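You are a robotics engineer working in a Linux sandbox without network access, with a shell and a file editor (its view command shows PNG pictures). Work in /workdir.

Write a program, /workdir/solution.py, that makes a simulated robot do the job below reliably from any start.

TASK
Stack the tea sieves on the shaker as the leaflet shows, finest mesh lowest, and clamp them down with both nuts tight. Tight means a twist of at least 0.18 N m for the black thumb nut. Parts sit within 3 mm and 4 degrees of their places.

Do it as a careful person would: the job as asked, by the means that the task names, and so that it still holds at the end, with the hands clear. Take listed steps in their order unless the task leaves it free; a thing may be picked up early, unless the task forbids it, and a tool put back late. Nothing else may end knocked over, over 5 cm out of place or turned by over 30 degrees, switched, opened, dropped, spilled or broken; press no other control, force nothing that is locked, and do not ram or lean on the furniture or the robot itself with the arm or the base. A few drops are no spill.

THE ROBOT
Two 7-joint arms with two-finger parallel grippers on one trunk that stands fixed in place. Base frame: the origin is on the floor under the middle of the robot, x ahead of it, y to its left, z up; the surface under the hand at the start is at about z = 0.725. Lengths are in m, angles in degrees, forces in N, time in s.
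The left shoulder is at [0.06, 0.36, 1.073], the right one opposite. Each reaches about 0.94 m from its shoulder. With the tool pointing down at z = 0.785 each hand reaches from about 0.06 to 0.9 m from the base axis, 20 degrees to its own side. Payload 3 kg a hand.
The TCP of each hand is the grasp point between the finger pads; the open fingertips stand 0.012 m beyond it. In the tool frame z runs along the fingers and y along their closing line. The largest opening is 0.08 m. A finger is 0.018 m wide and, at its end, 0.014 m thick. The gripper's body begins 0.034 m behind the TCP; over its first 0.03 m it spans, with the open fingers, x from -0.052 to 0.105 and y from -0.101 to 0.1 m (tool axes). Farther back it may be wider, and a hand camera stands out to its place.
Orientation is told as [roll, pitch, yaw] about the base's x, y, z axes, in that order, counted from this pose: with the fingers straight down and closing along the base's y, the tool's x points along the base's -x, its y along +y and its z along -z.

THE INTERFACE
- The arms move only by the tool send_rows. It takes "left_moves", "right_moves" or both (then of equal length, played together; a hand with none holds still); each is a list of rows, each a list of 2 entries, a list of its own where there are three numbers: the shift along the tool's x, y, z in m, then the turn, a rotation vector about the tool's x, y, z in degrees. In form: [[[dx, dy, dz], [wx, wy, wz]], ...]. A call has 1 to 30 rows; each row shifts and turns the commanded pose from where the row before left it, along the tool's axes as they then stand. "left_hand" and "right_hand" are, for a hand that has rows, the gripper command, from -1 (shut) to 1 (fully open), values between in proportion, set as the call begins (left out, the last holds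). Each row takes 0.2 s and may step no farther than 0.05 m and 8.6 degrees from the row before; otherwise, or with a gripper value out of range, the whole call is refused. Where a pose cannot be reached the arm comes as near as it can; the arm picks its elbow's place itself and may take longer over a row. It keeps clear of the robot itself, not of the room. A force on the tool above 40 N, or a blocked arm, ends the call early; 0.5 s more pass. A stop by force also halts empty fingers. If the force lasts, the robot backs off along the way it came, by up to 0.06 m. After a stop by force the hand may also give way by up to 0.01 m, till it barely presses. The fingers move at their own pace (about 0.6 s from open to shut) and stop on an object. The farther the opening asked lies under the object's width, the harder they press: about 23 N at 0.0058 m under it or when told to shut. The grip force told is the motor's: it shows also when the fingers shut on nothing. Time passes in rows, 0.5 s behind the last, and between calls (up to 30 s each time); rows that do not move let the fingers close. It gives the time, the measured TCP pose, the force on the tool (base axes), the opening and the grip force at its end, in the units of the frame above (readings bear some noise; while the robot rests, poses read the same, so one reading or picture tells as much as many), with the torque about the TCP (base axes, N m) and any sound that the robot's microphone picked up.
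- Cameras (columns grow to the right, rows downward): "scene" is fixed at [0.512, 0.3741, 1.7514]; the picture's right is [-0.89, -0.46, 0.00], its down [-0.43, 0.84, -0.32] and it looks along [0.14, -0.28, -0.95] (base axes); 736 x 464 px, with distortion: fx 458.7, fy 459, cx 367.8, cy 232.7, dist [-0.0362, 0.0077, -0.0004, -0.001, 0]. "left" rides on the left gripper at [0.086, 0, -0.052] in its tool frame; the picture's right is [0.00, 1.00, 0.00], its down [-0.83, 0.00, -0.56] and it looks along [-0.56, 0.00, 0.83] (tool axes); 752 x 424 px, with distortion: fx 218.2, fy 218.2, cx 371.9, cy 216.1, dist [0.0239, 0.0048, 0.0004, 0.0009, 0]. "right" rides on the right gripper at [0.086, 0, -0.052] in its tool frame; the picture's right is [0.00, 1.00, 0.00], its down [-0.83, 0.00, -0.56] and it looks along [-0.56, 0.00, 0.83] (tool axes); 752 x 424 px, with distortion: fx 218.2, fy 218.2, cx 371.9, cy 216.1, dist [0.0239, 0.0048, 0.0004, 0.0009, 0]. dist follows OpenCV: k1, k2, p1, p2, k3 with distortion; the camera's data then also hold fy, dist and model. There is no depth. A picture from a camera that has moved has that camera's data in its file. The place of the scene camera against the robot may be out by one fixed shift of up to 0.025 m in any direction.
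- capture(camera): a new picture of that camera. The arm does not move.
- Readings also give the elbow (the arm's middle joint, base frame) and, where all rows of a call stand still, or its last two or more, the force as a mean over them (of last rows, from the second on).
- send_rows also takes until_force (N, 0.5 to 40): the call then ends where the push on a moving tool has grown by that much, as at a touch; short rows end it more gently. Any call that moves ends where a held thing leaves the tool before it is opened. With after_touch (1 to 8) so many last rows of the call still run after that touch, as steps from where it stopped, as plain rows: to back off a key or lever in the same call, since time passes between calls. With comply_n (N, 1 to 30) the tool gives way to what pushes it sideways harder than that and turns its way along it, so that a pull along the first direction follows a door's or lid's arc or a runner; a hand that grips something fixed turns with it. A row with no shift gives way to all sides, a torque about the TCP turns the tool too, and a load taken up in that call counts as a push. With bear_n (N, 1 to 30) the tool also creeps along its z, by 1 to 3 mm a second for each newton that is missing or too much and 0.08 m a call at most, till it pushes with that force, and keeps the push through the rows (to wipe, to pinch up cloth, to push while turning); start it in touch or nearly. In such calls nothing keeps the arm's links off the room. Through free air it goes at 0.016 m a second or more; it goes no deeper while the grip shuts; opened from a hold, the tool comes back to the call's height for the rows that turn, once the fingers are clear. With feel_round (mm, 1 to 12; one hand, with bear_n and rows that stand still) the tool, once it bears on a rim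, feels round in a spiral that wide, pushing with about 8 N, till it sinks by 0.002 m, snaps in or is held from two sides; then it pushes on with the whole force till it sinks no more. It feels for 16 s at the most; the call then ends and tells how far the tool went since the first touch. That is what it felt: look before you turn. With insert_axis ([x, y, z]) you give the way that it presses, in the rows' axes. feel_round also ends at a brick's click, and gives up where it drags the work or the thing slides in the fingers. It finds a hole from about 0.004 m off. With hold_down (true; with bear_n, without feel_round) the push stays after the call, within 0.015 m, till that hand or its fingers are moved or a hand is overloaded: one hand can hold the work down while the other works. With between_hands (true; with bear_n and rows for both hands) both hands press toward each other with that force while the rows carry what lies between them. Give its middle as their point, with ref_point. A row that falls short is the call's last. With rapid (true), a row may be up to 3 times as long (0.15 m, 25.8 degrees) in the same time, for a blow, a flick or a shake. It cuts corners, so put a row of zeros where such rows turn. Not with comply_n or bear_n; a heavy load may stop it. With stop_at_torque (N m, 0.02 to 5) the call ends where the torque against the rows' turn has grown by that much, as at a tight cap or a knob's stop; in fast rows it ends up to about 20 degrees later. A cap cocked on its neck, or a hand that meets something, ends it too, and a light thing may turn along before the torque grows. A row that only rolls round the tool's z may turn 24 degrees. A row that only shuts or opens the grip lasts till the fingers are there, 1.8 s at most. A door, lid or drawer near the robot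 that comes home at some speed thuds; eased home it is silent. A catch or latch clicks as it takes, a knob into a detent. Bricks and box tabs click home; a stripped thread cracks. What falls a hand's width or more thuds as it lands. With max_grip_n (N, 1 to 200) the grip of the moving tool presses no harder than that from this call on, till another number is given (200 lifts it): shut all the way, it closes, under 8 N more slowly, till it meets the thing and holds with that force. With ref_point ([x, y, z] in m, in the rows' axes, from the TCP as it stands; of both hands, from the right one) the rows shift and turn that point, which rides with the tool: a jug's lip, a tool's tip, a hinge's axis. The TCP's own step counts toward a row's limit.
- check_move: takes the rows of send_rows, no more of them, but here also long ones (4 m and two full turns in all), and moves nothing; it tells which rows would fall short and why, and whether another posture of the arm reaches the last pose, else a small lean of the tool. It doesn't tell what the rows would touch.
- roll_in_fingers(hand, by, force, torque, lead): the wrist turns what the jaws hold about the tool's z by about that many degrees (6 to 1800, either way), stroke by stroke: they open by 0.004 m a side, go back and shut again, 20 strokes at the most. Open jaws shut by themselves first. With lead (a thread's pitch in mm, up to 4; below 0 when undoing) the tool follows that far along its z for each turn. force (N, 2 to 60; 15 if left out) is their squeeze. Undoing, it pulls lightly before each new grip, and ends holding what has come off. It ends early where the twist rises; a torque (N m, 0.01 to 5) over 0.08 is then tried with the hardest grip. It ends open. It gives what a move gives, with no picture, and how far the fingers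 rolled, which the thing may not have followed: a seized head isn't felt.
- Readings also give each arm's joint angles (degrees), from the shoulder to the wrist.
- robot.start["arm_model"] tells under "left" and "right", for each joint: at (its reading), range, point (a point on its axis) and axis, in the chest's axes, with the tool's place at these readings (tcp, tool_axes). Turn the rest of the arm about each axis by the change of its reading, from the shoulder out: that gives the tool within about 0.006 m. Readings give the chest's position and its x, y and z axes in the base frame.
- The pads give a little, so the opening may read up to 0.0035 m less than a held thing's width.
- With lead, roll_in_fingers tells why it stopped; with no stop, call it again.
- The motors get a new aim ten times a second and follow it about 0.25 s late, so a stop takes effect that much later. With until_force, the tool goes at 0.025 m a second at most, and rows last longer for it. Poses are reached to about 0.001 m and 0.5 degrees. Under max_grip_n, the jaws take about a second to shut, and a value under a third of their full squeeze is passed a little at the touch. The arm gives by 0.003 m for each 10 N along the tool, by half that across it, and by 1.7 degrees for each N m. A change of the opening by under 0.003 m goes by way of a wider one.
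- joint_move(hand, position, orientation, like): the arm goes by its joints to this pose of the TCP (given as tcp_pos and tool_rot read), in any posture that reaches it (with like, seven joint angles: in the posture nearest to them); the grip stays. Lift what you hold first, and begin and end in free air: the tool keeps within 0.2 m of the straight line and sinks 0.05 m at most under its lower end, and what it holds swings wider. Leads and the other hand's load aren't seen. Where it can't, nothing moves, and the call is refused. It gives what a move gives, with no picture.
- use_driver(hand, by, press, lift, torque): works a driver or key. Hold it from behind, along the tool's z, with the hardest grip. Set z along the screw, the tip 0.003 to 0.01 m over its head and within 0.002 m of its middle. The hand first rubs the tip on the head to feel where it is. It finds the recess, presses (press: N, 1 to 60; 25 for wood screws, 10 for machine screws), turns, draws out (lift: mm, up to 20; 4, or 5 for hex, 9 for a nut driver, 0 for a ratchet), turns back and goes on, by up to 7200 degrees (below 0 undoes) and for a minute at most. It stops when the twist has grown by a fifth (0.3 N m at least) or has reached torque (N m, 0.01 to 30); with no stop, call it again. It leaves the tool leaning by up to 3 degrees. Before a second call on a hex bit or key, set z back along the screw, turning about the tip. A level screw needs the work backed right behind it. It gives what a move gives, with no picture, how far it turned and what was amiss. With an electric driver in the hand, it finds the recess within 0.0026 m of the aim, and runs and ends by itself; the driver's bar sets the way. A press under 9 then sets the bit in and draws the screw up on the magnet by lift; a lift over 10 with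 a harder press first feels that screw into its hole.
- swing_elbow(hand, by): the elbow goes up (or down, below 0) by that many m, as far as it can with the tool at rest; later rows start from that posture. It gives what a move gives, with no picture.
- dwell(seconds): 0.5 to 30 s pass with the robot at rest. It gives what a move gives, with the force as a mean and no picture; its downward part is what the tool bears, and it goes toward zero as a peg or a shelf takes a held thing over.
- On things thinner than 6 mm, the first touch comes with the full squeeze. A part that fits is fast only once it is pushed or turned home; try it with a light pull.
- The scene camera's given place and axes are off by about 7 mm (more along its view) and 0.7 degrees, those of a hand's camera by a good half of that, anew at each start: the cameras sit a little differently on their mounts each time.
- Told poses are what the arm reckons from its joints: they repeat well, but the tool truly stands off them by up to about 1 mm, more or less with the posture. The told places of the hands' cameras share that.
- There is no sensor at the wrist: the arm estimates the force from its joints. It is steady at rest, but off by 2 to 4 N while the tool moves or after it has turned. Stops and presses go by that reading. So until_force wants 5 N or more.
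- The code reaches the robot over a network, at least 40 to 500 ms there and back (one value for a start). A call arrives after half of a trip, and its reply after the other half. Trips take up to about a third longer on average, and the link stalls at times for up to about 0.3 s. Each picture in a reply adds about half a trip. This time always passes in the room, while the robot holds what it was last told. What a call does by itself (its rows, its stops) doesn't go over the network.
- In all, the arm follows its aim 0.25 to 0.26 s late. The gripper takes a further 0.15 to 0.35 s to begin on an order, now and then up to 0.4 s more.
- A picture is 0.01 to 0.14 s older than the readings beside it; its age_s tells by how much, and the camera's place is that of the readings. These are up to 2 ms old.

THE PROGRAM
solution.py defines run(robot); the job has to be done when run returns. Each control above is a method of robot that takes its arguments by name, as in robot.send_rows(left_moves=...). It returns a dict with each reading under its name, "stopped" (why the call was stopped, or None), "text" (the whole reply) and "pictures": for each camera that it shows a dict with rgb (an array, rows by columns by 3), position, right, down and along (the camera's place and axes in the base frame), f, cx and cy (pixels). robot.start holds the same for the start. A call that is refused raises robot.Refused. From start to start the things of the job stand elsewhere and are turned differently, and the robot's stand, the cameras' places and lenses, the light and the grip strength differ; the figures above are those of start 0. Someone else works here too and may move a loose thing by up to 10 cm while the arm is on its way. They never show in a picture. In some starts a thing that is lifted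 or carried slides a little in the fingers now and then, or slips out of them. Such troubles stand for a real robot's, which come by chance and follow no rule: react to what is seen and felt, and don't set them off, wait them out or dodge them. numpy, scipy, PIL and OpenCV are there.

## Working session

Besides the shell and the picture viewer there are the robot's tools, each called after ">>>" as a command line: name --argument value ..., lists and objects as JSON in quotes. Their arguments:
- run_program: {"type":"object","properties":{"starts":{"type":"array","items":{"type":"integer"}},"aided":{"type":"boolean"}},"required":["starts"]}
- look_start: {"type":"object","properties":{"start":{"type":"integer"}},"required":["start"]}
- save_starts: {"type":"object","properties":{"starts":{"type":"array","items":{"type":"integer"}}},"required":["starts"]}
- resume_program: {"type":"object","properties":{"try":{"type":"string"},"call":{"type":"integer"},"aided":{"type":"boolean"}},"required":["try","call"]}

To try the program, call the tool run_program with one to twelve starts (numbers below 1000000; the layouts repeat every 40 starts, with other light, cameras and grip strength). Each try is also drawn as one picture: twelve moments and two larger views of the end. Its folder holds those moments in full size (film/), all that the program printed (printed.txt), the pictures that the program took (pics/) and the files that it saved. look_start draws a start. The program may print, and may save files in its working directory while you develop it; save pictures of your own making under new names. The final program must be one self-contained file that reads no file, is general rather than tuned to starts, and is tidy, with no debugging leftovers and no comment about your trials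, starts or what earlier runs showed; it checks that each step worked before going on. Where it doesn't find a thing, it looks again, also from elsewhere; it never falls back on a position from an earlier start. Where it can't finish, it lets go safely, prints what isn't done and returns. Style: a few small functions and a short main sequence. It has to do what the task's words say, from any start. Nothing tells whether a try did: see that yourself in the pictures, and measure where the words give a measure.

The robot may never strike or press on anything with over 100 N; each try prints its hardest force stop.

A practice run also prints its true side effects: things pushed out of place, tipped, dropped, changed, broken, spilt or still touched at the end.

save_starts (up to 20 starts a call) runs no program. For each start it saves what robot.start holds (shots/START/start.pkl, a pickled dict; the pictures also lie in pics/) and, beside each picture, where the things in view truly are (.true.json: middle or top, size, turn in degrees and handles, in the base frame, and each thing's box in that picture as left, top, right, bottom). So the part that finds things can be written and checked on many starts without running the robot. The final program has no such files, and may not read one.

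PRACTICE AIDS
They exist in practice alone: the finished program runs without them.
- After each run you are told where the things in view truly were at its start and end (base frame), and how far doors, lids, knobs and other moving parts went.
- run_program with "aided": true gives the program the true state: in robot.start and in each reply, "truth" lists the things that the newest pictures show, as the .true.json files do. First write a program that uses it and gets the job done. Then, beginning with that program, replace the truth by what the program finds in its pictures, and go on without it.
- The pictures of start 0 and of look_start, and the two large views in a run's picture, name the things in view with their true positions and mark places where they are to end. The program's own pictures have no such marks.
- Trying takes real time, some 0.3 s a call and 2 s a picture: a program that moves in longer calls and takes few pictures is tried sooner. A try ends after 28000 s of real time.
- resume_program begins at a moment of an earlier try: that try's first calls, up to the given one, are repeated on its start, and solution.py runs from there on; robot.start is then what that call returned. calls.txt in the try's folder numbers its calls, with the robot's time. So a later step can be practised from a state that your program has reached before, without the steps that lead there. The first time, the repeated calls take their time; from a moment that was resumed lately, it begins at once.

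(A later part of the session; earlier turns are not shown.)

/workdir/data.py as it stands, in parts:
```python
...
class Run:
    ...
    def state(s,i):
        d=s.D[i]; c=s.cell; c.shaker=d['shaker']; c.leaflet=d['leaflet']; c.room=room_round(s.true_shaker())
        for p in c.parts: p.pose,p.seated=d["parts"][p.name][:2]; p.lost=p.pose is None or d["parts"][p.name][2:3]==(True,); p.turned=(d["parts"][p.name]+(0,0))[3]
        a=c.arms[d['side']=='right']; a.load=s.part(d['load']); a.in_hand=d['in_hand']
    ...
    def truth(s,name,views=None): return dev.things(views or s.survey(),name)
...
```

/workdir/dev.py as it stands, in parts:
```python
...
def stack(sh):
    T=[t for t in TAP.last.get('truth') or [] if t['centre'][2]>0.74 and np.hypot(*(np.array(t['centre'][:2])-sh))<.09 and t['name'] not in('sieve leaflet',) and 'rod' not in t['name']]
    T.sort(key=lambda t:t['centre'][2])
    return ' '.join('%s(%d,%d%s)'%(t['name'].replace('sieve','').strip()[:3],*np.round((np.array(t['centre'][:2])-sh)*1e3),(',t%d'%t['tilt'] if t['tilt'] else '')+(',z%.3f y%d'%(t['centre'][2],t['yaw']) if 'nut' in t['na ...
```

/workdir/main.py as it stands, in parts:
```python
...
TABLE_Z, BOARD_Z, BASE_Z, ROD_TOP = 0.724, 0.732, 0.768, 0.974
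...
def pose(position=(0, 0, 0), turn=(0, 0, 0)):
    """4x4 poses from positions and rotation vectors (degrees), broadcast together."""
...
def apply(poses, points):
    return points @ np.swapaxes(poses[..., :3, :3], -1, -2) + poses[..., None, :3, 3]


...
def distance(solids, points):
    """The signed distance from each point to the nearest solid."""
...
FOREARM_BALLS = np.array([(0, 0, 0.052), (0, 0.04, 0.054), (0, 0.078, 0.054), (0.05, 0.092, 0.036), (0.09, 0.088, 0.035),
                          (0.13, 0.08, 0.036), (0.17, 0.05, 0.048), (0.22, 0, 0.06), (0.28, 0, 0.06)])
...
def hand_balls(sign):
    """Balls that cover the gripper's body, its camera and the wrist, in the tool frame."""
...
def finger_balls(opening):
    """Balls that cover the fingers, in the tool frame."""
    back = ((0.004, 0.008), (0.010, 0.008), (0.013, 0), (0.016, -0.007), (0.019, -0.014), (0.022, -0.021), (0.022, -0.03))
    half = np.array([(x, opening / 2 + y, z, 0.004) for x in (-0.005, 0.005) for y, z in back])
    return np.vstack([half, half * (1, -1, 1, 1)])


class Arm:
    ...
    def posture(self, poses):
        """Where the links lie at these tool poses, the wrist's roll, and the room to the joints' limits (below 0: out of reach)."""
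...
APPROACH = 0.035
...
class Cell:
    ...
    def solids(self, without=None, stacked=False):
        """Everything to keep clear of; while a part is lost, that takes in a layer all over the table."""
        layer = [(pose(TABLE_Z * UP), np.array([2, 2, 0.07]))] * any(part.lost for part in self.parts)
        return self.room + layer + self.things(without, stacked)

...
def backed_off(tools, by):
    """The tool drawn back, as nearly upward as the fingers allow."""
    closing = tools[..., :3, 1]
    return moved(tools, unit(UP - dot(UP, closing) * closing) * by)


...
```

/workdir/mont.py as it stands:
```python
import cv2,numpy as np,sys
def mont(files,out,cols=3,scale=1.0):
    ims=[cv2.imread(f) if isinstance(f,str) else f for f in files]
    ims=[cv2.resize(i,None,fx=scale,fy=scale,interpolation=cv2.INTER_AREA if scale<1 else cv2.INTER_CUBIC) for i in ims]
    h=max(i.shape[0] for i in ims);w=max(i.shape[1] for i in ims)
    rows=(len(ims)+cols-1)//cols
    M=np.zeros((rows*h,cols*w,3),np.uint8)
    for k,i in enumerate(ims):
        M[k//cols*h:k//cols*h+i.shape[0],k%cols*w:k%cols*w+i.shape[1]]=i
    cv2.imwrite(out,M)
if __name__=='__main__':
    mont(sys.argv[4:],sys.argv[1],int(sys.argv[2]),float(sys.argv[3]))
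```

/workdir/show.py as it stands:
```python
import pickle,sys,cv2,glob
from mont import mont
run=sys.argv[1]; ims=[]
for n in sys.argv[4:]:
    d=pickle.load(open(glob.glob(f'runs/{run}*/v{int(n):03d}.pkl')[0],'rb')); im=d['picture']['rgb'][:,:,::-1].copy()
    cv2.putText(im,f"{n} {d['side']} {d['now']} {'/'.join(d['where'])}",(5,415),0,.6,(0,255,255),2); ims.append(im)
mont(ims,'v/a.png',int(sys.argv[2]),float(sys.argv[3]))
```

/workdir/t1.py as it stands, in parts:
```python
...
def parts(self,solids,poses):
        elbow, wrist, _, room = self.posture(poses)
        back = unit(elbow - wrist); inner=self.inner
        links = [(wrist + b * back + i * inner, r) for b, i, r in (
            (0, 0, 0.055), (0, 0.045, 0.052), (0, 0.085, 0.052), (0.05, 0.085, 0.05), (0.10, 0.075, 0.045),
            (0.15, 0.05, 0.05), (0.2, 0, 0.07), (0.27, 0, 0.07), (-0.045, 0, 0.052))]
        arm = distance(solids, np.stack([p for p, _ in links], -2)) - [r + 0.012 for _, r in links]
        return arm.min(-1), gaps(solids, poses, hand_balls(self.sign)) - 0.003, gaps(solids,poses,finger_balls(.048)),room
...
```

>>> run_program --starts '[62,66,69,64,68,70,76,77,56,54,67,60]' --aided true

```text
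start 62: the program ran to its end; ended at 773 s after 517 calls; force stops 0; side effects: none; picture: runs/025_start62/film.png
truly, at the start (base frame, m): sieve pan middle [0.525, -0.32, 0.752], turned -90.0 degrees; blue sieve middle [0.67, -0.32, 0.752], turned -90.0 degrees; green sieve middle [0.684, 0.398, 0.748], turned -74.0 degrees; yellow sieve middle [0.547, 0.382, 0.749], turned -94.0 degrees; red sieve middle [0.67, -0.19, 0.752], turned -90.0 degrees; sieve lid middle [0.525, -0.185, 0.747], turned -90.0 degrees; clamp bar middle [0.543, 0.023, 0.738], turned -93.0 degrees; black thumb nut middle [0.435, -0.091, 0.734], turned -85.0 degrees; black thumb nut middle [0.479, 0.127, 0.741], turned -19.0 degrees; shaker base middle [0.65, -0.01, 0.854], turned -90.0 degrees; sieve set board middle [0.6, -0.01, 0.729], turned -90.0 degrees; sieve leaflet middle [0.888, -0.096, 0.858], turned -95.0 degrees
truly, at the end (base frame, m): sieve pan middle [0.651, -0.01, 0.788], turned -69.0 degrees; blue sieve middle [0.651, -0.01, 0.818], turned -61.0 degrees; green sieve middle [0.651, -0.01, 0.848], turned -114.0 degrees; yellow sieve middle [0.651, -0.01, 0.878], turned -145.0 degrees; red sieve middle [0.651, -0.01, 0.908], turned -82.0 degrees; sieve lid middle [0.652, -0.011, 0.933], turned -81.0 degrees; clamp bar middle [0.651, -0.01, 0.953], turned -91.0 degrees; black thumb nut middle [0.65, -0.086, 0.965], turned 41.0 degrees; black thumb nut middle [0.651, 0.066, 0.966], turned -1.0 degrees
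Done: the sieves are stacked and both nuts are tight.

start 66: the program ran to its end; ended at 307 s after 153 calls; force stops 0; side effects: none; picture: runs/025_start66/film.png
truly, at the start (base frame, m): sieve pan middle [0.525, -0.12, 0.752], turned -90.0 degrees; blue sieve middle [0.67, -0.12, 0.752], turned -90.0 degrees; green sieve middle [0.739, 0.53, 0.75], turned 130.0 degrees; yellow sieve middle [0.482, 0.525, 0.752], turned -26.0 degrees; red sieve middle [0.67, 0.01, 0.752], turned -90.0 degrees; sieve lid middle [0.525, 0.015, 0.747], turned -90.0 degrees; clamp bar middle [0.515, 0.19, 0.738], turned -90.0 degrees; black thumb nut middle [0.416, 0.218, 0.733], turned 25.0 degrees; black thumb nut middle [0.762, 0.139, 0.734], turned 53.0 degrees; folded teal t-shirt middle [0.624, -0.369, 0.754], turned -89.0 degrees; folded teal t-shirt middle [0.641, -0.364, 0.734], turned -91.0 degrees; sieve set board middle [0.6, 0.19, 0.729], turned -90.0 degrees; shaker base middle [0.65, 0.19, 0.854], turned -90.0 degrees; teal t-shirt middle [0.956, -0.352, 0.772], its own corners (two of the hem, then the upper outer ends) [[0.864, -0.363, 0.732], [0.967, -0.337, 0.732], [0.873, -0.464, 0.744], [0.887, -0.293, 0.73]], the middle of its top edge [1.066, -0.384, 0.734], 11% lying open
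truly, at the end (base frame, m): sieve pan middle [0.525, -0.12, 0.752], turned -90.0 degrees; blue sieve middle [0.67, -0.12, 0.752], turned -90.0 degrees; green sieve middle [0.739, 0.53, 0.75], turned 130.0 degrees; yellow sieve middle [0.482, 0.525, 0.752], turned -26.0 degrees; red sieve middle [0.67, 0.01, 0.752], turned -90.0 degrees; sieve lid middle [0.525, 0.015, 0.747], turned -90.0 degrees; clamp bar middle [0.515, 0.19, 0.738], turned -90.0 degrees; black thumb nut middle [0.416, 0.218, 0.733], turned 25.0 degrees; black thumb nut middle [0.762, 0.139, 0.734], turned 53.0 degrees
right nut: the fingers met something on the way down
right nut: the fingers met something on the way down
right nut: the fingers met something on the way down
right nut: the fingers met something on the way down
right nut: the fingers met something on the way down
right nut: the fingers met something on the way down
right nut: the fingers met something on the way down
right nut: the fingers met something on the way down
Not done (gave up on the right nut): pan, blue sieve, green sieve, yellow sieve, red sieve, lid, clamp bar, left nut, right nut

start 69: the program ran to its end; ended at 906 s after 555 calls; force stops 0; side effects: none; picture: runs/025_start69/film.png
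truly, at the start (base frame, m): sieve pan middle [0.675, -0.42, 0.752], turned -90.0 degrees; blue sieve middle [0.82, -0.42, 0.752], turned -90.0 degrees; green sieve middle [0.892, 0.255, 0.749], turned 19.0 degrees; yellow sieve middle [0.68, 0.243, 0.752], turned -11.0 degrees; red sieve middle [0.82, -0.29, 0.752], turned -90.0 degrees; sieve lid middle [0.603, -0.213, 0.747], turned 46.0 degrees; clamp bar middle [0.763, 0.131, 0.738], turned 7.0 degrees; black thumb nut middle [0.856, 0.05, 0.741], turned 107.0 degrees; black thumb nut middle [0.764, 0.043, 0.741], turned 93.0 degrees; sieve set board middle [0.75, -0.11, 0.729], turned -90.0 degrees; shaker base middle [0.8, -0.11, 0.854], turned -90.0 degrees
truly, at the end (base frame, m): sieve pan middle [0.8, -0.11, 0.788], turned -62.0 degrees; blue sieve middle [0.799, -0.11, 0.818], turned -61.0 degrees; green sieve middle [0.799, -0.11, 0.848], turned 31.0 degrees; yellow sieve middle [0.799, -0.11, 0.878], turned -51.0 degrees; red sieve middle [0.8, -0.111, 0.908], turned -80.0 degrees; sieve lid middle [0.8, -0.111, 0.933], turned 57.0 degrees; clamp bar middle [0.8, -0.111, 0.953], turned 90.0 degrees; black thumb nut middle [0.799, -0.034, 0.966], turned 83.0 degrees; black thumb nut middle [0.8, -0.186, 0.965], turned 154.0 degrees
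Done: the sieves are stacked and both nuts are tight.

start 64: the program ran to its end; ended at 891 s after 533 calls; force stops 0; side effects: none; picture: runs/025_start64/film.png
truly, at the start (base frame, m): sieve pan middle [0.625, -0.27, 0.752], turned -90.0 degrees; blue sieve middle [0.803, -0.267, 0.752], turned -176.0 degrees; green sieve middle [0.8, 0.442, 0.749], turned 22.0 degrees; yellow sieve middle [0.574, 0.434, 0.749], turned 159.0 degrees; red sieve middle [0.77, -0.14, 0.752], turned -90.0 degrees; sieve lid middle [0.625, -0.135, 0.747], turned -90.0 degrees; clamp bar middle [0.693, 0.259, 0.738], turned 162.0 degrees; black thumb nut middle [0.929, 0.317, 0.733], turned 122.0 degrees; black thumb nut middle [0.561, 0.048, 0.741], turned 68.0 degrees; sieve set board middle [0.7, 0.04, 0.729], turned -90.0 degrees; shaker base middle [0.75, 0.04, 0.854], turned -90.0 degrees
truly, at the end (base frame, m): sieve pan middle [0.75, 0.04, 0.788], turned -67.0 degrees; blue sieve middle [0.75, 0.04, 0.818], turned -157.0 degrees; green sieve middle [0.75, 0.041, 0.848], turned -18.0 degrees; yellow sieve middle [0.75, 0.04, 0.878], turned 111.0 degrees; red sieve middle [0.751, 0.04, 0.908], turned -80.0 degrees; sieve lid middle [0.751, 0.04, 0.933], turned -71.0 degrees; clamp bar middle [0.751, 0.041, 0.953], turned 89.0 degrees; black thumb nut middle [0.75, 0.116, 0.966], turned 138.0 degrees; black thumb nut middle [0.75, -0.036, 0.965], turned 147.0 degrees
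blue sieve: it is not where it was
Done: the sieves are stacked and both nuts are tight.

start 68: the program ran to its end; ended at 905 s after 567 calls; force stops 0; side effects: none; picture: runs/025_start68/film.png
truly, at the start (base frame, m): sieve pan middle [0.403, -0.115, 0.752], turned -85.0 degrees; blue sieve middle [0.57, -0.12, 0.752], turned -90.0 degrees; green sieve middle [0.537, 0.36, 0.752], turned -93.0 degrees; yellow sieve middle [0.417, 0.543, 0.752], turned -91.0 degrees; red sieve middle [0.57, 0.01, 0.752], turned -90.0 degrees; sieve lid middle [0.425, 0.015, 0.747], turned -90.0 degrees; clamp bar middle [0.332, 0.38, 0.735], turned -81.0 degrees; black thumb nut middle [0.341, 0.16, 0.734], turned -73.0 degrees; black thumb nut middle [0.658, 0.173, 0.737], turned 148.0 degrees; shaker base middle [0.55, 0.19, 0.854], turned -90.0 degrees; sieve set board middle [0.5, 0.19, 0.729], turned -90.0 degrees; folded teal t-shirt middle [0.524, -0.369, 0.754], turned -89.0 degrees; folded teal t-shirt middle [0.541, -0.364, 0.734], turned -91.0 degrees
truly, at the end (base frame, m): sieve pan middle [0.551, 0.19, 0.788], turned -53.0 degrees; blue sieve middle [0.551, 0.19, 0.818], turned -69.0 degrees; green sieve middle [0.551, 0.19, 0.848], turned -102.0 degrees; yellow sieve middle [0.552, 0.19, 0.878], turned -153.0 degrees; red sieve middle [0.552, 0.19, 0.908], turned -99.0 degrees; sieve lid middle [0.551, 0.19, 0.933], turned -61.0 degrees; clamp bar middle [0.551, 0.189, 0.953], turned 89.0 degrees; black thumb nut middle [0.549, 0.114, 0.965], turned -43.0 degrees; black thumb nut middle [0.551, 0.266, 0.966], turned -170.0 degrees
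clamp bar: the fingers met something on the way down
Done: the sieves are stacked and both nuts are tight.

start 70: the program ran to its end; ended at 1845 s after 768 calls; force stops 0; side effects: none; picture: runs/025_start70/film.png
truly, at the start (base frame, m): sieve pan middle [0.425, -0.12, 0.752], turned -90.0 degrees; blue sieve middle [0.57, -0.12, 0.752], turned -90.0 degrees; green sieve middle [0.597, 0.535, 0.752], turned -69.0 degrees; yellow sieve middle [0.356, 0.482, 0.752], turned -42.0 degrees; red sieve middle [0.57, 0.01, 0.752], turned -90.0 degrees; sieve lid middle [0.353, 0.012, 0.747], turned -11.0 degrees; clamp bar middle [0.415, 0.19, 0.738], turned -90.0 degrees; black thumb nut middle [0.525, 0.376, 0.741], turned -3.0 degrees; black thumb nut middle [0.661, 0.146, 0.734], turned 57.0 degrees; shaker base middle [0.55, 0.19, 0.854], turned -90.0 degrees; sieve set board middle [0.5, 0.19, 0.729], turned -90.0 degrees; sieve leaflet middle [0.824, 0.242, 0.858], turned -93.0 degrees; folded teal t-shirt middle [0.524, -0.369, 0.754], turned -89.0 degrees; teal t-shirt middle [0.856, -0.352, 0.772], its own corners (two of the hem, then the upper outer ends) [[0.764, -0.363, 0.732], [0.867, -0.337, 0.732], [0.773, -0.464, 0.744], [0.787, -0.293, 0.73]], the middle of its top edge [0.966, -0.384, 0.734], 11% lying open; folded teal t-shirt middle [0.541, -0.364, 0.734], turned -91.0 degrees
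truly, at the end (base frame, m): sieve pan middle [0.432, 0.345, 0.752], turned 103.0 degrees; blue sieve middle [0.571, -0.12, 0.752], turned -90.0 degrees; green sieve middle [0.598, 0.535, 0.752], turned -69.0 degrees; yellow sieve middle [0.357, 0.482, 0.752], turned -42.0 degrees; red sieve middle [0.571, 0.01, 0.752], turned -90.0 degrees; sieve lid middle [0.354, 0.012, 0.747], turned -10.0 degrees; clamp bar middle [0.375, 0.19, 0.738], turned -90.0 degrees; black thumb nut middle [0.526, 0.376, 0.741], turned -3.0 degrees; black thumb nut middle [0.456, 0.029, 0.741], turned 67.0 degrees
pan: it does not go down into its place
pan: it does not go down into its place
pan: it does not sit right
pan: it does not go down into its place
pan: it does not go down into its place
pan: it does not go down into its place
pan: it does not go down into its place
pan: it does not go down into its place
Not done (gave up on the pan): pan, blue sieve, green sieve, yellow sieve, red sieve, lid, clamp bar, left nut, right nut

start 76: the program ran to its end; ended at 1188 s after 649 calls; force stops 0; side effects: none; picture: runs/025_start76/film.png
truly, at the start (base frame, m): sieve pan middle [0.675, -0.27, 0.752], turned -90.0 degrees; blue sieve middle [0.82, -0.27, 0.752], turned -90.0 degrees; green sieve middle [0.811, 0.32, 0.752], turned 75.0 degrees; yellow sieve middle [0.631, 0.37, 0.752], turned 125.0 degrees; red sieve middle [0.82, -0.14, 0.752], turned -90.0 degrees; sieve lid middle [0.675, -0.135, 0.747], turned -90.0 degrees; clamp bar middle [0.571, 0.023, 0.73], turned 90.0 degrees; black thumb nut middle [0.642, 0.247, 0.741], turned 116.0 degrees; black thumb nut middle [0.688, 0.063, 0.741], turned 118.0 degrees; sieve set board middle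 [0.75, 0.04, 0.729], turned -90.0 degrees; shaker base middle [0.8, 0.04, 0.854], turned -90.0 degrees; folded teal t-shirt middle [0.774, -0.519, 0.754], turned -89.0 degrees
truly, at the end (base frame, m): sieve pan middle [0.801, 0.04, 0.788], turned -39.0 degrees; blue sieve middle [0.8, 0.039, 0.818], turned -59.0 degrees; green sieve middle [0.801, 0.039, 0.848], turned 43.0 degrees; yellow sieve middle [0.801, 0.039, 0.878], turned 92.0 degrees; red sieve middle [0.802, 0.04, 0.908], turned -69.0 degrees; sieve lid middle [0.801, 0.04, 0.933], turned -107.0 degrees; clamp bar middle [0.801, 0.039, 0.953], turned 89.0 degrees; black thumb nut middle [0.801, 0.115, 0.966], turned 115.0 degrees; black thumb nut middle [0.8, -0.037, 0.965], turned -145.0 degrees
clamp bar: it slipped out of the fingers
lid: it is not in the hand as it should be
clamp bar: it slipped out of the fingers
Done: the sieves are stacked and both nuts are tight.

start 77: the program ran to its end; ended at 1032 s after 594 calls; force stops 0; side effects: none; picture: runs/025_start77/film.png
truly, at the start (base frame, m): sieve pan middle [0.618, -0.315, 0.752], turned -101.0 degrees; blue sieve middle [0.82, -0.32, 0.752], turned -90.0 degrees; green sieve middle [0.846, 0.265, 0.752], turned -43.0 degrees; yellow sieve middle [0.61, 0.334, 0.75], turned -141.0 degrees; red sieve middle [0.82, -0.19, 0.752], turned -90.0 degrees; sieve lid middle [0.675, -0.185, 0.747], turned -90.0 degrees; clamp bar middle [0.618, 0.013, 0.738], turned -89.0 degrees; black thumb nut middle [0.629, 0.143, 0.741], turned -153.0 degrees; black thumb nut middle [0.72, 0.184, 0.741], turned 153.0 degrees; sieve set board middle [0.75, -0.01, 0.729], turned -90.0 degrees; shaker base middle [0.8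, -0.01, 0.854], turned -90.0 degrees
truly, at the end (base frame, m): sieve pan middle [0.8, -0.01, 0.788], turned -70.0 degrees; blue sieve middle [0.8, -0.01, 0.818], turned -62.0 degrees; green sieve middle [0.8, -0.01, 0.848], turned -67.0 degrees; yellow sieve middle [0.8, -0.01, 0.878], turned -71.0 degrees; red sieve middle [0.801, -0.01, 0.908], turned -67.0 degrees; sieve lid middle [0.799, -0.011, 0.933], turned -68.0 degrees; clamp bar middle [0.801, -0.01, 0.953], turned -91.0 degrees; black thumb nut middle [0.799, -0.086, 0.965], turned -79.0 degrees; black thumb nut middle [0.801, 0.066, 0.966], turned 122.0 degrees
lid: it slipped out of the fingers
Done: the sieves are stacked and both nuts are tight.

start 56: the program ran to its end; ended at 770 s after 522 calls; force stops 0; side effects: none; picture: runs/025_start56/film.png
truly, at the start (base frame, m): sieve pan middle [0.595, -0.263, 0.752], turned -94.0 degrees; blue sieve middle [0.72, -0.27, 0.752], turned -90.0 degrees; green sieve middle [0.807, 0.36, 0.751], turned -26.0 degrees; yellow sieve middle [0.597, 0.429, 0.75], turned -143.0 degrees; red sieve middle [0.72, -0.14, 0.752], turned -90.0 degrees; sieve lid middle [0.575, -0.135, 0.747], turned -90.0 degrees; clamp bar middle [0.471, 0.026, 0.73], turned 90.0 degrees; black thumb nut middle [0.604, 0.265, 0.741], turned -13.0 degrees; black thumb nut middle [0.518, 0.176, 0.741], turned -28.0 degrees; shaker base middle [0.7, 0.04, 0.854], turned -90.0 degrees; sieve set board middle [0.65, 0.04, 0.729], turned -90.0 degrees; folded teal t-shirt middle [0.674, -0.519, 0.754], turned -89.0 degrees; folded teal t-shirt middle [0.691, -0.514, 0.734], turned -91.0 degrees
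truly, at the end (base frame, m): sieve pan middle [0.7, 0.04, 0.788], turned -66.0 degrees; blue sieve middle [0.7, 0.04, 0.818], turned -70.0 degrees; green sieve middle [0.7, 0.04, 0.848], turned -56.0 degrees; yellow sieve middle [0.7, 0.04, 0.878], turned 166.0 degrees; red sieve middle [0.7, 0.04, 0.908], turned -82.0 degrees; sieve lid middle [0.7, 0.04, 0.933], turned -71.0 degrees; clamp bar middle [0.701, 0.039, 0.953], turned 89.0 degrees; black thumb nut middle [0.701, 0.116, 0.966], turned -25.0 degrees; black thumb nut middle [0.699, -0.036, 0.965], turned 36.0 degrees
Done: the sieves are stacked and both nuts are tight.

start 54: the program ran to its end; ended at 1094 s after 592 calls; force stops 0; side effects: none; picture: runs/025_start54/film.png
truly, at the start (base frame, m): sieve pan middle [0.675, -0.37, 0.752], turned -90.0 degrees; blue sieve middle [0.82, -0.37, 0.752], turned -90.0 degrees; green sieve middle [0.805, 0.34, 0.749], turned 66.0 degrees; yellow sieve middle [0.657, 0.282, 0.752], turned 3.0 degrees; red sieve middle [0.82, -0.24, 0.752], turned -90.0 degrees; sieve lid middle [0.675, -0.235, 0.747], turned -90.0 degrees; clamp bar middle [0.574, 0.062, 0.73], turned 89.0 degrees; black thumb nut middle [0.63, -0.148, 0.741], turned 20.0 degrees; black thumb nut middle [0.589, 0.192, 0.734], turned -77.0 degrees; sieve set board middle [0.75, -0.06, 0.729], turned -90.0 degrees; shaker base middle [0.8, -0.06, 0.854], turned -90.0 degrees
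truly, at the end (base frame, m): sieve pan middle [0.8, -0.06, 0.788], turned -59.0 degrees; blue sieve middle [0.8, -0.06, 0.818], turned -60.0 degrees; green sieve middle [0.801, -0.06, 0.848], turned -55.0 degrees; yellow sieve middle [0.8, -0.06, 0.878], turned -37.0 degrees; red sieve middle [0.801, -0.06, 0.908], turned -79.0 degrees; sieve lid middle [0.8, -0.06, 0.933], turned -80.0 degrees; clamp bar middle [0.8, -0.061, 0.953], turned -90.0 degrees; black thumb nut middle [0.8, -0.136, 0.965], turned 110.0 degrees; black thumb nut middle [0.8, 0.016, 0.966], turned -69.0 degrees
Done: the sieves are stacked and both nuts are tight.

start 67: the program ran to its end; ended at 835 s after 546 calls; force stops 0; side effects: none; picture: runs/025_start67/film.png
truly, at the start (base frame, m): sieve pan middle [0.575, -0.42, 0.752], turned -90.0 degrees; blue sieve middle [0.72, -0.42, 0.752], turned -90.0 degrees; green sieve middle [0.751, 0.141, 0.752], turned 104.0 degrees; yellow sieve middle [0.743, 0.297, 0.748], turned -45.0 degrees; red sieve middle [0.72, -0.29, 0.752], turned -90.0 degrees; sieve lid middle [0.592, -0.284, 0.747], turned -3.0 degrees; clamp bar middle [0.565, -0.11, 0.738], turned -90.0 degrees; black thumb nut middle [0.492, -0.247, 0.737], turned 61.0 degrees; black thumb nut middle [0.487, -0.038, 0.734], turned 64.0 degrees; sieve set board middle [0.65, -0.11, 0.729], turned -90.0 degrees; shaker base middle [0.7, -0.11, 0.854], turned -90.0 degrees
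truly, at the end (base frame, m): sieve pan middle [0.7, -0.11, 0.788], turned -45.0 degrees; blue sieve middle [0.7, -0.11, 0.818], turned -64.0 degrees; green sieve middle [0.7, -0.11, 0.848], turned 82.0 degrees; yellow sieve middle [0.699, -0.11, 0.878], turned -90.0 degrees; red sieve middle [0.7, -0.111, 0.908], turned -61.0 degrees; sieve lid middle [0.701, -0.112, 0.933], turned 5.0 degrees; clamp bar middle [0.7, -0.111, 0.953], turned -91.0 degrees; black thumb nut middle [0.699, -0.186, 0.965], turned 5.0 degrees; black thumb nut middle [0.701, -0.034, 0.966], turned 35.0 degrees
red sieve: it is not where it was
Done: the sieves are stacked and both nuts are tight.

start 60: the program ran to its end; ended at 1004 s after 555 calls; force stops 0; side effects: none; picture: runs/025_start60/film.png
truly, at the start (base frame, m): sieve pan middle [0.675, -0.37, 0.752], turned -90.0 degrees; blue sieve middle [0.82, -0.37, 0.752], turned -90.0 degrees; green sieve middle [0.77, 0.32, 0.751], turned 53.0 degrees; yellow sieve middle [0.597, 0.24, 0.752], turned 19.0 degrees; red sieve middle [0.82, -0.24, 0.752], turned -90.0 degrees; sieve lid middle [0.633, -0.239, 0.747], turned 93.0 degrees; clamp bar middle [0.713, 0.119, 0.738], turned 175.0 degrees; black thumb nut middle [0.578, 0.134, 0.733], turned 21.0 degrees; black thumb nut middle [0.564, -0.095, 0.733], turned -1.0 degrees; shaker base middle [0.8, -0.06, 0.854], turned -90.0 degrees; sieve set board middle [0.75, -0.06, 0.729], turned -90.0 degrees
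truly, at the end (base frame, m): sieve pan middle [0.8, -0.06, 0.788], turned -61.0 degrees; blue sieve middle [0.8, -0.06, 0.818], turned -60.0 degrees; green sieve middle [0.8, -0.06, 0.848], turned -109.0 degrees; yellow sieve middle [0.801, -0.061, 0.878], turned -12.0 degrees; red sieve middle [0.801, -0.061, 0.908], turned -79.0 degrees; sieve lid middle [0.802, -0.061, 0.933], turned 103.0 degrees; clamp bar middle [0.801, -0.06, 0.953], turned -91.0 degrees; black thumb nut middle [0.801, 0.016, 0.966], turned 90.0 degrees; black thumb nut middle [0.799, -0.136, 0.965], turned 101.0 degrees
left nut: it slipped out of the fingers
Done: the sieves are stacked and both nuts are tight.
```

```bash
cd /workdir; grep -v elbow runs/025_start70/log.txt | cut -c1-190 | head -62; echo; grep -v elbow runs/025_start66/log.txt | cut -c1-190 | sed -n '1,2p;11,36p'
```

```text
[23 t38 r54] calibrate 0.77 n5 [0.5515 0.1909] [-0.0027 -0.001   0.    ] [ 0.1104 -0.2634  0.1852] cpu 1.1
[44 t79 r103] calibrate 0.78 n5 [0.5502 0.1897] [-0.0008  0.0049  0.0043] [ 0.1775 -0.0328  0.0972] cpu 0.9
[44 t79 r114] find_parts 
      pan [ 0.425 -0.12   0.732] err [-0.5  0.1 -0.1] tilt 0.3/0
      blue sieve [ 0.571 -0.119  0.732] err [ 0.6  0.7 -0.5] tilt 0.5/0
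      green sieve [0.597 0.535 0.732] err [ 0.6 -0.3 -0. ] tilt 0.9/0
      yellow sieve [0.358 0.483 0.731] err [ 2.1  1.3 -1.3] tilt 1.3/0
      red sieve [0.57  0.009 0.731] err [ 0.1 -0.7 -0.9] tilt 1.1/0
      lid [0.352 0.012 0.732] err [-0.5  0.3  0.6] tilt 1.9/0
      clamp bar [0.415 0.19  0.732] err [-0.2 -0.1 -0.5] tilt 1.0/0
      left nut [0.526 0.378 0.731] err [ 0.8  1.2 -1.3] tilt 4.2/0
      right nut [0.661 0.146 0.724] err [ 1.  -0.4 -1.5] tilt 6.7/10 cpu 9.7
[44 t79 r114] == lay_ready right nut
[49 t103 r138] spot right nut v10 ['lay_ready'] 0.53 err [ 1.  -0.2 -0.3] tilt 10.3/10 moved [-0.4  0.4  1.2] cpu 0.3
[49 t103 r143] relay_plan right nut l c1.8 t20/10 goal [0.456 0.03  0.732] cpu 3.3
[49 t103 r143] shove_plan right nut None cpu 0.0
[53 t115 r156] spot right nut v11 ['lay_ready', 'pick'] 0.60 err [0.4 0.8 0.3] tilt 11.6/10 moved [-0.8  0.7  0.7] cpu 0.2
[59 t124 r168] spot right nut v12 ['pick', 'check_load'] 0.65 err [ 1.6  1.5 -0.5] tilt 10.4/10 moved [ 0.7  0.8 -0.8] cpu 0.0
[59 t124 r168] pick right nut l c1.8 t20/10 goal [0.456 0.03  0.732] opening 0.0310 cpu 0.4
[64 t134 r185] spot right nut v13 ['put', 'check_load'] 0.61 err [ 1.2  1.  -1.1] tilt 0.3/1 moved [-0.9 -0.5  0. ] cpu 0.3
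[64 t134 r185] track_shaker 0.00 [0.5502 0.1897] -0.10 cpu 0.0
[66 t139 r190] lower True off [ 0.0645 -0.0427 -0.5425] F [-0.4  0.4  0.4] cpu 0.0
[70 t143 r198] spot right nut v14 ['lay_ready', 'put'] 0.60 err [1.3 0.3 0.6] tilt 1.9/0 moved [-0.  -0.7  1.3] cpu 0.2
[70 t143 r198] track_shaker 0.00 [0.5502 0.1897] -0.10 cpu 0.0
[70 t143 r198] == lay_ready left nut
[74 t151 r207] spot left nut v15 ['lay_ready'] 0.63 err [1.4 1.8 0.3] tilt 2.3/0 moved [0.6 0.3 1.5] cpu 0.0
[74 t151 r207] == lay_ready clamp bar
[78 t157 r214] spot clamp bar v16 ['lay_ready'] 0.65 err [ 1.9  1.  -1.1] tilt 0.5/0 moved [ 2.2  1.1 -0.6] cpu 0.1
[78 t157 r215] relay_plan clamp bar r c1.7 t1/0 goal [0.376 0.19  0.732] cpu 1.4
[78 t157 r216] shove_plan clamp bar r c3.8 t0/0 goal [0.417 0.351 0.731] cpu 0.6
[82 t171 r229] spot clamp bar v17 ['lay_ready', 'pick'] 0.75 err [-0.5  0.1  0. ] tilt 0.4/0 moved [-2.4 -0.9  1.1] cpu 0.1
[88 t179 r241] spot clamp bar v18 ['pick', 'check_load'] 0.66 err [-0.8  0.6 -0.1] tilt 0.2/0 moved [-0.3  0.  -0.1] cpu 0.1
[88 t179 r241] pick clamp bar r c1.7 t1/0 goal [0.376 0.19  0.732] opening 0.0276 cpu 0.2
[92 t184 r249] spot clamp bar v19 ['put', 'check_load'] 0.66 err [-0.5  0.3  0.1] tilt 0.4/0 moved [ 0.  -0.2  0.1] cpu 0.1
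[92 t184 r249] track_shaker 0.61 [0.5484 0.1888] -0.49 cpu 0.1
[95 t190 r258] lower True off [-0.4392  0.0456  0.0477] F [ 0.4  0.6 -0.1] cpu 0.0
[99 t194 r265] spot clamp bar v20 ['lay_ready', 'put'] 0.76 err [-0.8  0.1 -0.1] tilt 0.3/0 moved [ 0.1  0.  -0.1] cpu 0.1
[99 t194 r265] track_shaker 0.59 [0.5443 0.1852] 0.04 cpu 0.1
[99 t194 r265] == seat pan
[105 t210 r282] spot pan v21 ['pick'] 0.65 err [ 2.1  0.3 -0.3] tilt 0.2/0 moved [ 2.5 -0.  -0.2] cpu 0.0
[111 t219 r294] spot pan v22 ['pick', 'check_load'] 0.68 err [ 1.9  0.  -0.2] tilt 0.4/0 moved [ 1.   0.1 -0.1] cpu 0.1
[111 t219 r294] pick pan l c0.0 t0/0 goal [0.544 0.185 0.768] opening 0.0047 cpu 0.2
[115 t225 r304] spot pan v23 ['put', 'check_load'] 0.62 err [ 2.   0.6 -0.8] tilt 0.1/0 moved [ 0.3 -0.3 -0.2] cpu 0.1
[115 t225 r304] track_shaker 0.13 [0.5443 0.1852] 0.04 cpu 0.1
[119 t244 r345]   STOP send_rows stopped in row 3 (left hand): it sank and bears again, or is held from two sides; the commanded pose is now th
[119 t244 r345]   TXT the left tool went since the first touch: [0.0061, 0.0066, -0.0061]
[119 t244 r345] lower True off [ 6.3738  6.5076 -0.3534] F [-0.2  0.7  2.1] cpu 0.0
[123 t249 r351] spot pan v24 ['put'] 0.58 err [ 2.4 -0.3 -2.8] tilt 1.6/0 moved [-0.4 -0.3 -3.1] cpu 0.3
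[123 t249 r351] track_shaker 0.17 [0.5443 0.1852] 0.04 cpu 0.1
[126 t252 r355] spot pan v25 ['pick'] 0.67 err [ 2.3  0.6 -0.3] tilt 0.2/0 moved [0.4 0.6 2.5] cpu 0.2
[132 t261 r366] spot pan v26 ['pick', 'check_load'] 0.62 err [ 2.4  0.9 -0.2] tilt 0.3/0 moved [ 2.  -0.1 -0.3] cpu 0.1
[132 t261 r366] pick pan l c0.2 t2/0 goal [0.544 0.185 0.768] opening 0.0047 cpu 0.3
[135 t264 r371] spot pan v27 ['put', 'check_load'] 0.64 err [ 1.8  0.7 -0.5] tilt 0.2/0 moved [-0.3 -0.2  0. ] cpu 0.1
[135 t264 r371] track_shaker 0.14 [0.5443 0.1852] 0.04 cpu 0.1
[139 t287 r426]   TXT the left tool went since the first touch: [0.0014, 0.0005, -0.0009]
[139 t287 r426] lower False off [1.4518 0.443  4.6631] F [0.7 1.  5.2] cpu 0.0
[143 t291 r434] spot pan v28 ['put', 'check_load'] 0.63 err [ 2.5  0.8 -0.3] tilt 0.2/0 moved [-0.   0.1  1.2] cpu 0.1
[143 t291 r434] track_shaker 0.15 [0.5443 0.1852] 0.04 cpu 0.1
[147 t314 r486]   TXT the left tool went since the first touch: [0.001, -0.0001, -0.0003]
[147 t314 r486] lower False off [1.3141 0.2269 5.3448] F [-1.3  2.   7.5] cpu 0.0
[151 t317 r494] spot pan v29 ['put', 'check_load'] 0.62 err [ 2.   0.3 -0.4] tilt 0.4/0 moved [0.2 0.1 0.2] cpu 0.1
[151 t317 r494] track_shaker 0.13 [0.5443 0.1852] 0.04 cpu 0.1

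[23 t28 r45] calibrate 0.80 n5 [0.6501 0.1886] [ 0.0023 -0.0004  0.0003] [ 0.2259  0.0009 -0.1362] cpu 1.0
[42 t60 r88] calibrate 0.79 n5 [0.6492 0.1903] [ 0.0037 -0.0003  0.0054] [ 0.3047 -0.0767  0.0874] cpu 0.9
      left nut [0.416 0.218 0.725] err [-0.1 -0.7  0.6] tilt 2.1/0
      right nut [0.76  0.139 0.726] err [-0.6 -0.4  0.4] tilt 8.2/9 cpu 10.6
[42 t60 r105] == lay_ready right nut
[48 t84 r130] spot right nut v10 ['lay_ready'] 0.56 err [ 0.1 -1.1  0.3] tilt 8.5/9 moved [ 0.4 -1.2 -0.1] cpu 0.3
[48 t84 r136] relay_plan right nut r c6.4 t29/35 goal [0.535 0.35  0.732] cpu 2.0
[48 t84 r136] shove_plan right nut None cpu 0.0
[54 t100 r154] spot right nut v11 ['lay_ready', 'pick'] 0.72 err [-2.9  0.1 -2.4] tilt 10.2/9 moved [-3.2  1.3 -2.7] cpu 0.0
[63 t118 r176] spot right nut v12 ['lay_ready'] 0.57 err [-0.4 -1.4  0. ] tilt 8.9/9 moved [ 2.7 -1.5  2.4] cpu 0.3
[63 t118 r179] relay_plan right nut l c6.4 t19/10 goal [0.535 0.35  0.732] cpu 2.5
[63 t118 r179] shove_plan right nut None cpu 0.0
[66 t126 r189] spot right nut v13 ['lay_ready', 'pick'] 0.63 err [-0.8 -1.4  0.4] tilt 10.3/9 moved [-0.6 -0.1  0.4] cpu 0.0
[73 t137 r205] spot right nut v14 ['lay_ready'] 0.58 err [ 0.3 -0.4  1. ] tilt 8.9/9 moved [1.3 1.2 0.5] cpu 0.3
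[73 t137 r209] relay_plan right nut l c8.9 t39/40 goal [0.535 0.35  0.732] cpu 2.7
[73 t137 r209] shove_plan right nut None cpu 0.0
[77 t145 r218] spot right nut v15 ['lay_ready', 'pick'] 0.67 err [ 0.4 -1.4  1.3] tilt 6.0/9 moved [ 0.5 -1.3  0.2] cpu 0.0
[79 t148 r222]   TXT the left wrist leant on something, up to 18 N
[85 t155 r232] spot right nut v16 ['lay_ready'] 0.56 err [-0.2 -1.2  0.4] tilt 8.8/9 moved [-1.   0.6 -0.8] cpu 0.2
[85 t155 r234] relay_plan right nut r c9.3 t29/35 goal [0.535 0.35  0.732] cpu 1.6
[85 t155 r234] shove_plan right nut None cpu 0.0
[91 t172 r251] spot right nut v17 ['lay_ready', 'pick'] 0.72 err [-2.6  0.1 -2.2] tilt 10.3/9 moved [-2.6  1.2 -2.6] cpu 0.0
[100 t189 r269] spot right nut v18 ['lay_ready'] 0.58 err [-0.1 -1.   0.9] tilt 9.0/9 moved [ 2.7 -1.   3.1] cpu 0.3
[100 t189 r272] relay_plan right nut l c7.0 t27/35 goal [0.535 0.35  0.732] cpu 2.5
[100 t189 r272] shove_plan right nut None cpu 0.0
[104 t197 r281] spot right nut v19 ['lay_ready', 'pick'] 0.56 err [-0.6 -2.4 -0.1] tilt 11.2/9 moved [-0.7 -2.2 -0.9] cpu 0.2
[111 t207 r295] spot right nut v20 ['lay_ready'] 0.56 err [-0.  -1.1  0.7] tilt 8.6/9 moved [0.8 2.  0.7] cpu 0.2
[111 t207 r297] relay_plan right nut r c12.1 t29/35 goal [0.535 0.35  0.732] cpu 1.7
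```

```bash
cd /workdir && python3 show.py 025_start70 2 0.9 19 20 && cp v/a.png v/b.png && python3 show.py 025_start66 2 0.9 10 11 13 15; grep -E "track_shaker" runs/025_*/log.txt | grep -v "track_shaker 0.00" | awk '{print $1,$5}' | sed 's/runs.025_start//;s/.log.txt:.* / /' | awk '{a[$1]=a[$1]" "$2} END{for(k in a)print k,a[k]}' | cut -c1-200
```

```text
54  0.77 0.58 0.50 0.72 0.74 0.77 0.77 0.69 0.72 0.70 0.70 0.63 0.65 0.61 0.60 0.56 0.51 0.72 0.72 0.68 0.72
56  0.55 0.50 0.75 0.76 0.77 0.76 0.72 0.76 0.74 0.72 0.67 0.69 0.68 0.68 0.62 0.71 0.73 0.70 0.71
60  0.76 0.75 0.76 0.76 0.66 0.70 0.69 0.70 0.66 0.67 0.66 0.63 0.63 0.58 0.62 0.63 0.66 0.71
62  0.67 0.68 0.80 0.77 0.76 0.76 0.76 0.74 0.71 0.73 0.69 0.68 0.65 0.62 0.60 0.57 0.68 0.70 0.59 0.63
64  0.66 0.62 0.76 0.76 0.79 0.78 0.75 0.77 0.74 0.74 0.73 0.72 0.65 0.68 0.63 0.55 0.59 0.70 0.71
67  0.76 0.75 0.78 0.78 0.73 0.74 0.74 0.75 0.69 0.71 0.66 0.64 0.62 0.71 0.71
68  0.62 0.57 0.74 0.73 0.75 0.73 0.70 0.71 0.66 0.67 0.67 0.65 0.58 0.58 0.62 0.67 0.73 0.71 0.74
69  0.75 0.74 0.72 0.73 0.69 0.68 0.64 0.65 0.65 0.65 0.64 0.60 0.56 0.55 0.72 0.74 0.64 0.68
70  0.61 0.59 0.13 0.17 0.14 0.15 0.13 0.19 0.13 0.12 0.13 0.13 0.13 0.12 0.14 0.18 0.12 0.15 0.13 0.11 0.14 0.12 0.15 0.15 0.19 0.13 0.19 0.13 0.13 0.14 0.14 0.14 0.12 0.12 0.14 0.13 0.14 0.11 0.13 0
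76  0.70 0.67 0.73 0.72 0.75 0.73 0.69 0.71 0.70 0.70 0.66 0.62 0.65 0.63 0.69 0.70 0.74 0.77
77  0.77 0.75 0.76 0.76 0.76 0.74 0.70 0.69 0.66 0.66 0.63 0.60 0.58 0.60 0.70 0.75 0.68 0.73
```

View /workdir/v/b.png

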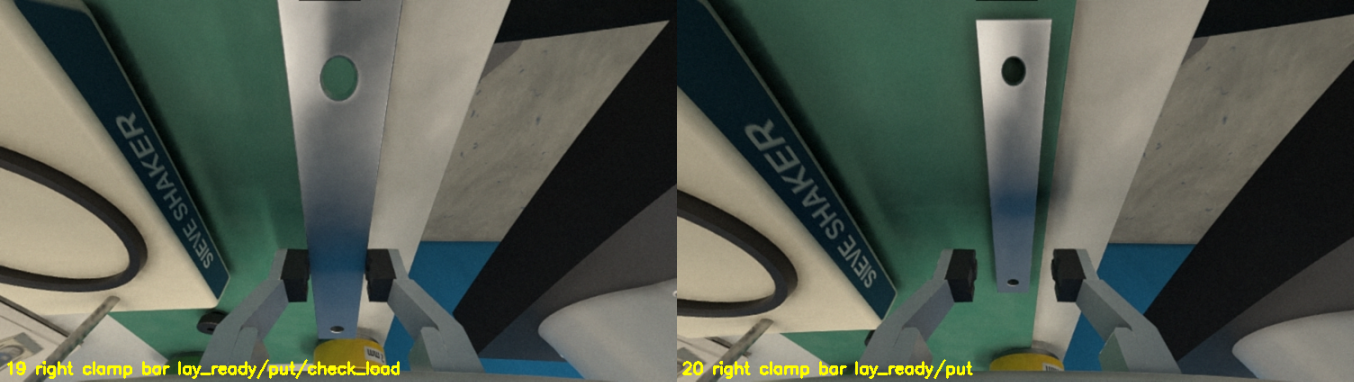

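View /workdir/v/a.png

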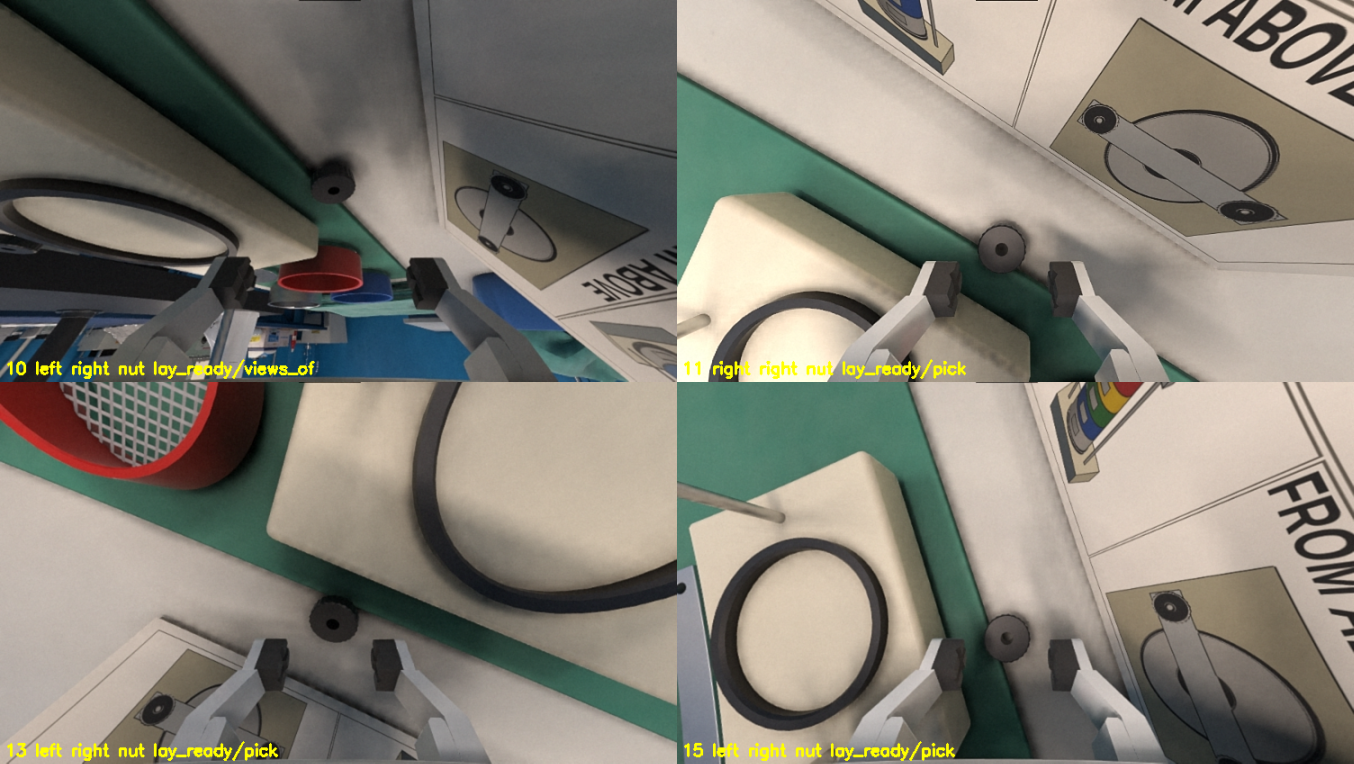

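```bash
cd /workdir && cat > t9.py <<'E'
from data import *
R=Run('025_start66'); c=R.cell
names=['table','board','cloth','basket','wall','base','ring','rodL','rodR','leaflet']
for i in (11,13,15,17,19,21,23,25):
    R.state(i); d=R.D[i]; a=c.arms[d['side']=='right']; nut=c.parts[8]; c.shaker=pose((.65,.19,BASE_Z))
    T=backed_off(d['tool'],-APPROACH); S=c.solids(nut); P=a.posture(T)
    links=P.wrist+FOREARM_BALLS[:,:2]@np.stack([-P.fore,P.inward]); out=[]
    for tag,pts,r in (('fore',links,FOREARM_BALLS[:,2]),('hand',apply(T,hand_balls(a.sign)[:,:3]),hand_balls(a.sign)[:,3]),('fing',apply(T,finger_balls(.043)[:,:3]),.004)):
        G=np.array([distance([s],pts)-r for s in S]); 
        for k in np.argsort(G.min(1))[:2]: out.append('%s%d-%s %.1f'%(tag,G[k].argmin(),names[k] if k<10 else 'part',G[k].min()*1e3))
    print(i,d['side'],'axis',T[:3,2],'close',T[:3,1],'room %.3f'%P.room,' | '.join(out))
print(c.leaflet[:3,3],[t for t in R.truth('sieve leaflet')][:1])
E
python3 t9.py; grep -E "TXT|STOP|elbow" runs/025_start66/log.txt | cut -c1-160 | tail -22; sed -n 52,66p runs/025_start66/calls.txt
```

```text
11 right axis [ 0.369   0.3032 -0.8786] close [ 0.4993 -0.862  -0.0877] room 0.001 fore1-rodR 13.6 | fore0-part 68.0 | hand22-base 2.0 | hand27-rodR 4.8 | fing19-base 6.1 | fing14-board 6.7
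13 left axis [-0.247  -0.2075 -0.9465] close [-0.3641  0.9251 -0.1078] room 0.008 fore3-rodR 8.0 | fore0-rodL 51.3 | hand21-base 8.2 | hand24-rodR 21.7 | fing8-board -1.2 | fing1-table 3.7
15 left axis [ 0.1026  0.6225 -0.7759] close [ 0.9287 -0.3393 -0.1494] room 0.009 fore0-rodR 9.5 | fore2-part 73.5 | hand19-leaflet -1.8 | hand9-rodR 4.0 | fing18-base -1.3 | fing1-table 7.9
17 right axis [ 0.367   0.3042 -0.8791] close [ 0.4975 -0.8627 -0.0908] room 0.001 fore1-rodR 13.5 | fore0-part 67.2 | hand22-base 1.1 | hand27-rodR 4.3 | fing19-base 5.2 | fing14-board 5.8
19 left axis [ 0.4407 -0.1211 -0.8895] close [ 0.0287 -0.9884  0.1488] room 0.011 fore1-rodR 23.3 | fore0-rodL 31.3 | hand22-base -2.5 | hand22-ring -1.4 | fing15-table 1.4 | fing16-board 2.9
21 right axis [ 0.3647  0.3037 -0.8802] close [ 0.5036 -0.8595 -0.0879] room -0.000 fore1-rodR 11.7 | fore0-part 69.4 | hand22-base 3.0 | hand27-rodR 3.5 | fing19-base 6.3 | fing14-board 7.5
23 right axis [ 0.3641  0.3039 -0.8804] close [ 0.4939 -0.8644 -0.0941] room -0.000 fore1-rodR 12.2 | fore0-part 68.0 | hand22-base 1.6 | hand27-rodR 4.2 | fing19-base 6.0 | fing14-board 6.2
25 right axis [ 0.3662  0.3028 -0.8799] close [ 0.4958 -0.8637 -0.0909] room 0.000 fore1-rodR 12.9 | fore0-part 68.5 | hand22-base 2.2 | hand27-rodR 4.1 | fing19-base 6.0 | fing14-board 6.8
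[0.93   0.2216 0.857 ] [{'name': 'sieve leaflet', 'centre': [0.93, 0.217, 0.858], 'size': [0.42, 0.193, 0.265], 'yaw': -93.0, 'tilt': 0, 'foot_top_z': [0.725, 0.99]}]
[24 t31 r48]   elbow left [ 0.02   0.072 -0.016] -> [ 0.002  0.003 -0.001] [0.71 0.19 0.92]
[27 t38 r55]   elbow right [-0.018 -0.131 -0.017] -> [-0.01  -0.04  -0.002] [ 0.34 -0.45  1.22]
[31 t45 r65]   elbow right [ 0.059 -0.041 -0.019] -> [ 0.03  -0.022 -0.005] [0.54 0.22 1.  ]
[39 t55 r80]   elbow right [ 0.045 -0.062 -0.023] -> [ 0.027 -0.039 -0.008] [0.68 0.08 1.  ]
[43 t72 r115]   elbow right [ 0.042 -0.039 -0.01 ] -> [ 0.028 -0.026 -0.005] [0.6  0.17 0.92]
[79 t148 r222]   TXT the left wrist leant on something, up to 18 N
52 99.5 s send_rows
53 100.5 s dwell
54 100.6 s capture
55 101.6 s send_rows
56 103.5 s send_rows
57 104.5 s send_rows
58 106.0 s send_rows
59 111.2 s send_rows
60 115.4 s send_rows
61 116.8 s send_rows
62 117.9 s dwell
63 117.9 s capture
64 125.0 s send_rows
65 126.1 s dwell
66 126.2 s capture
```

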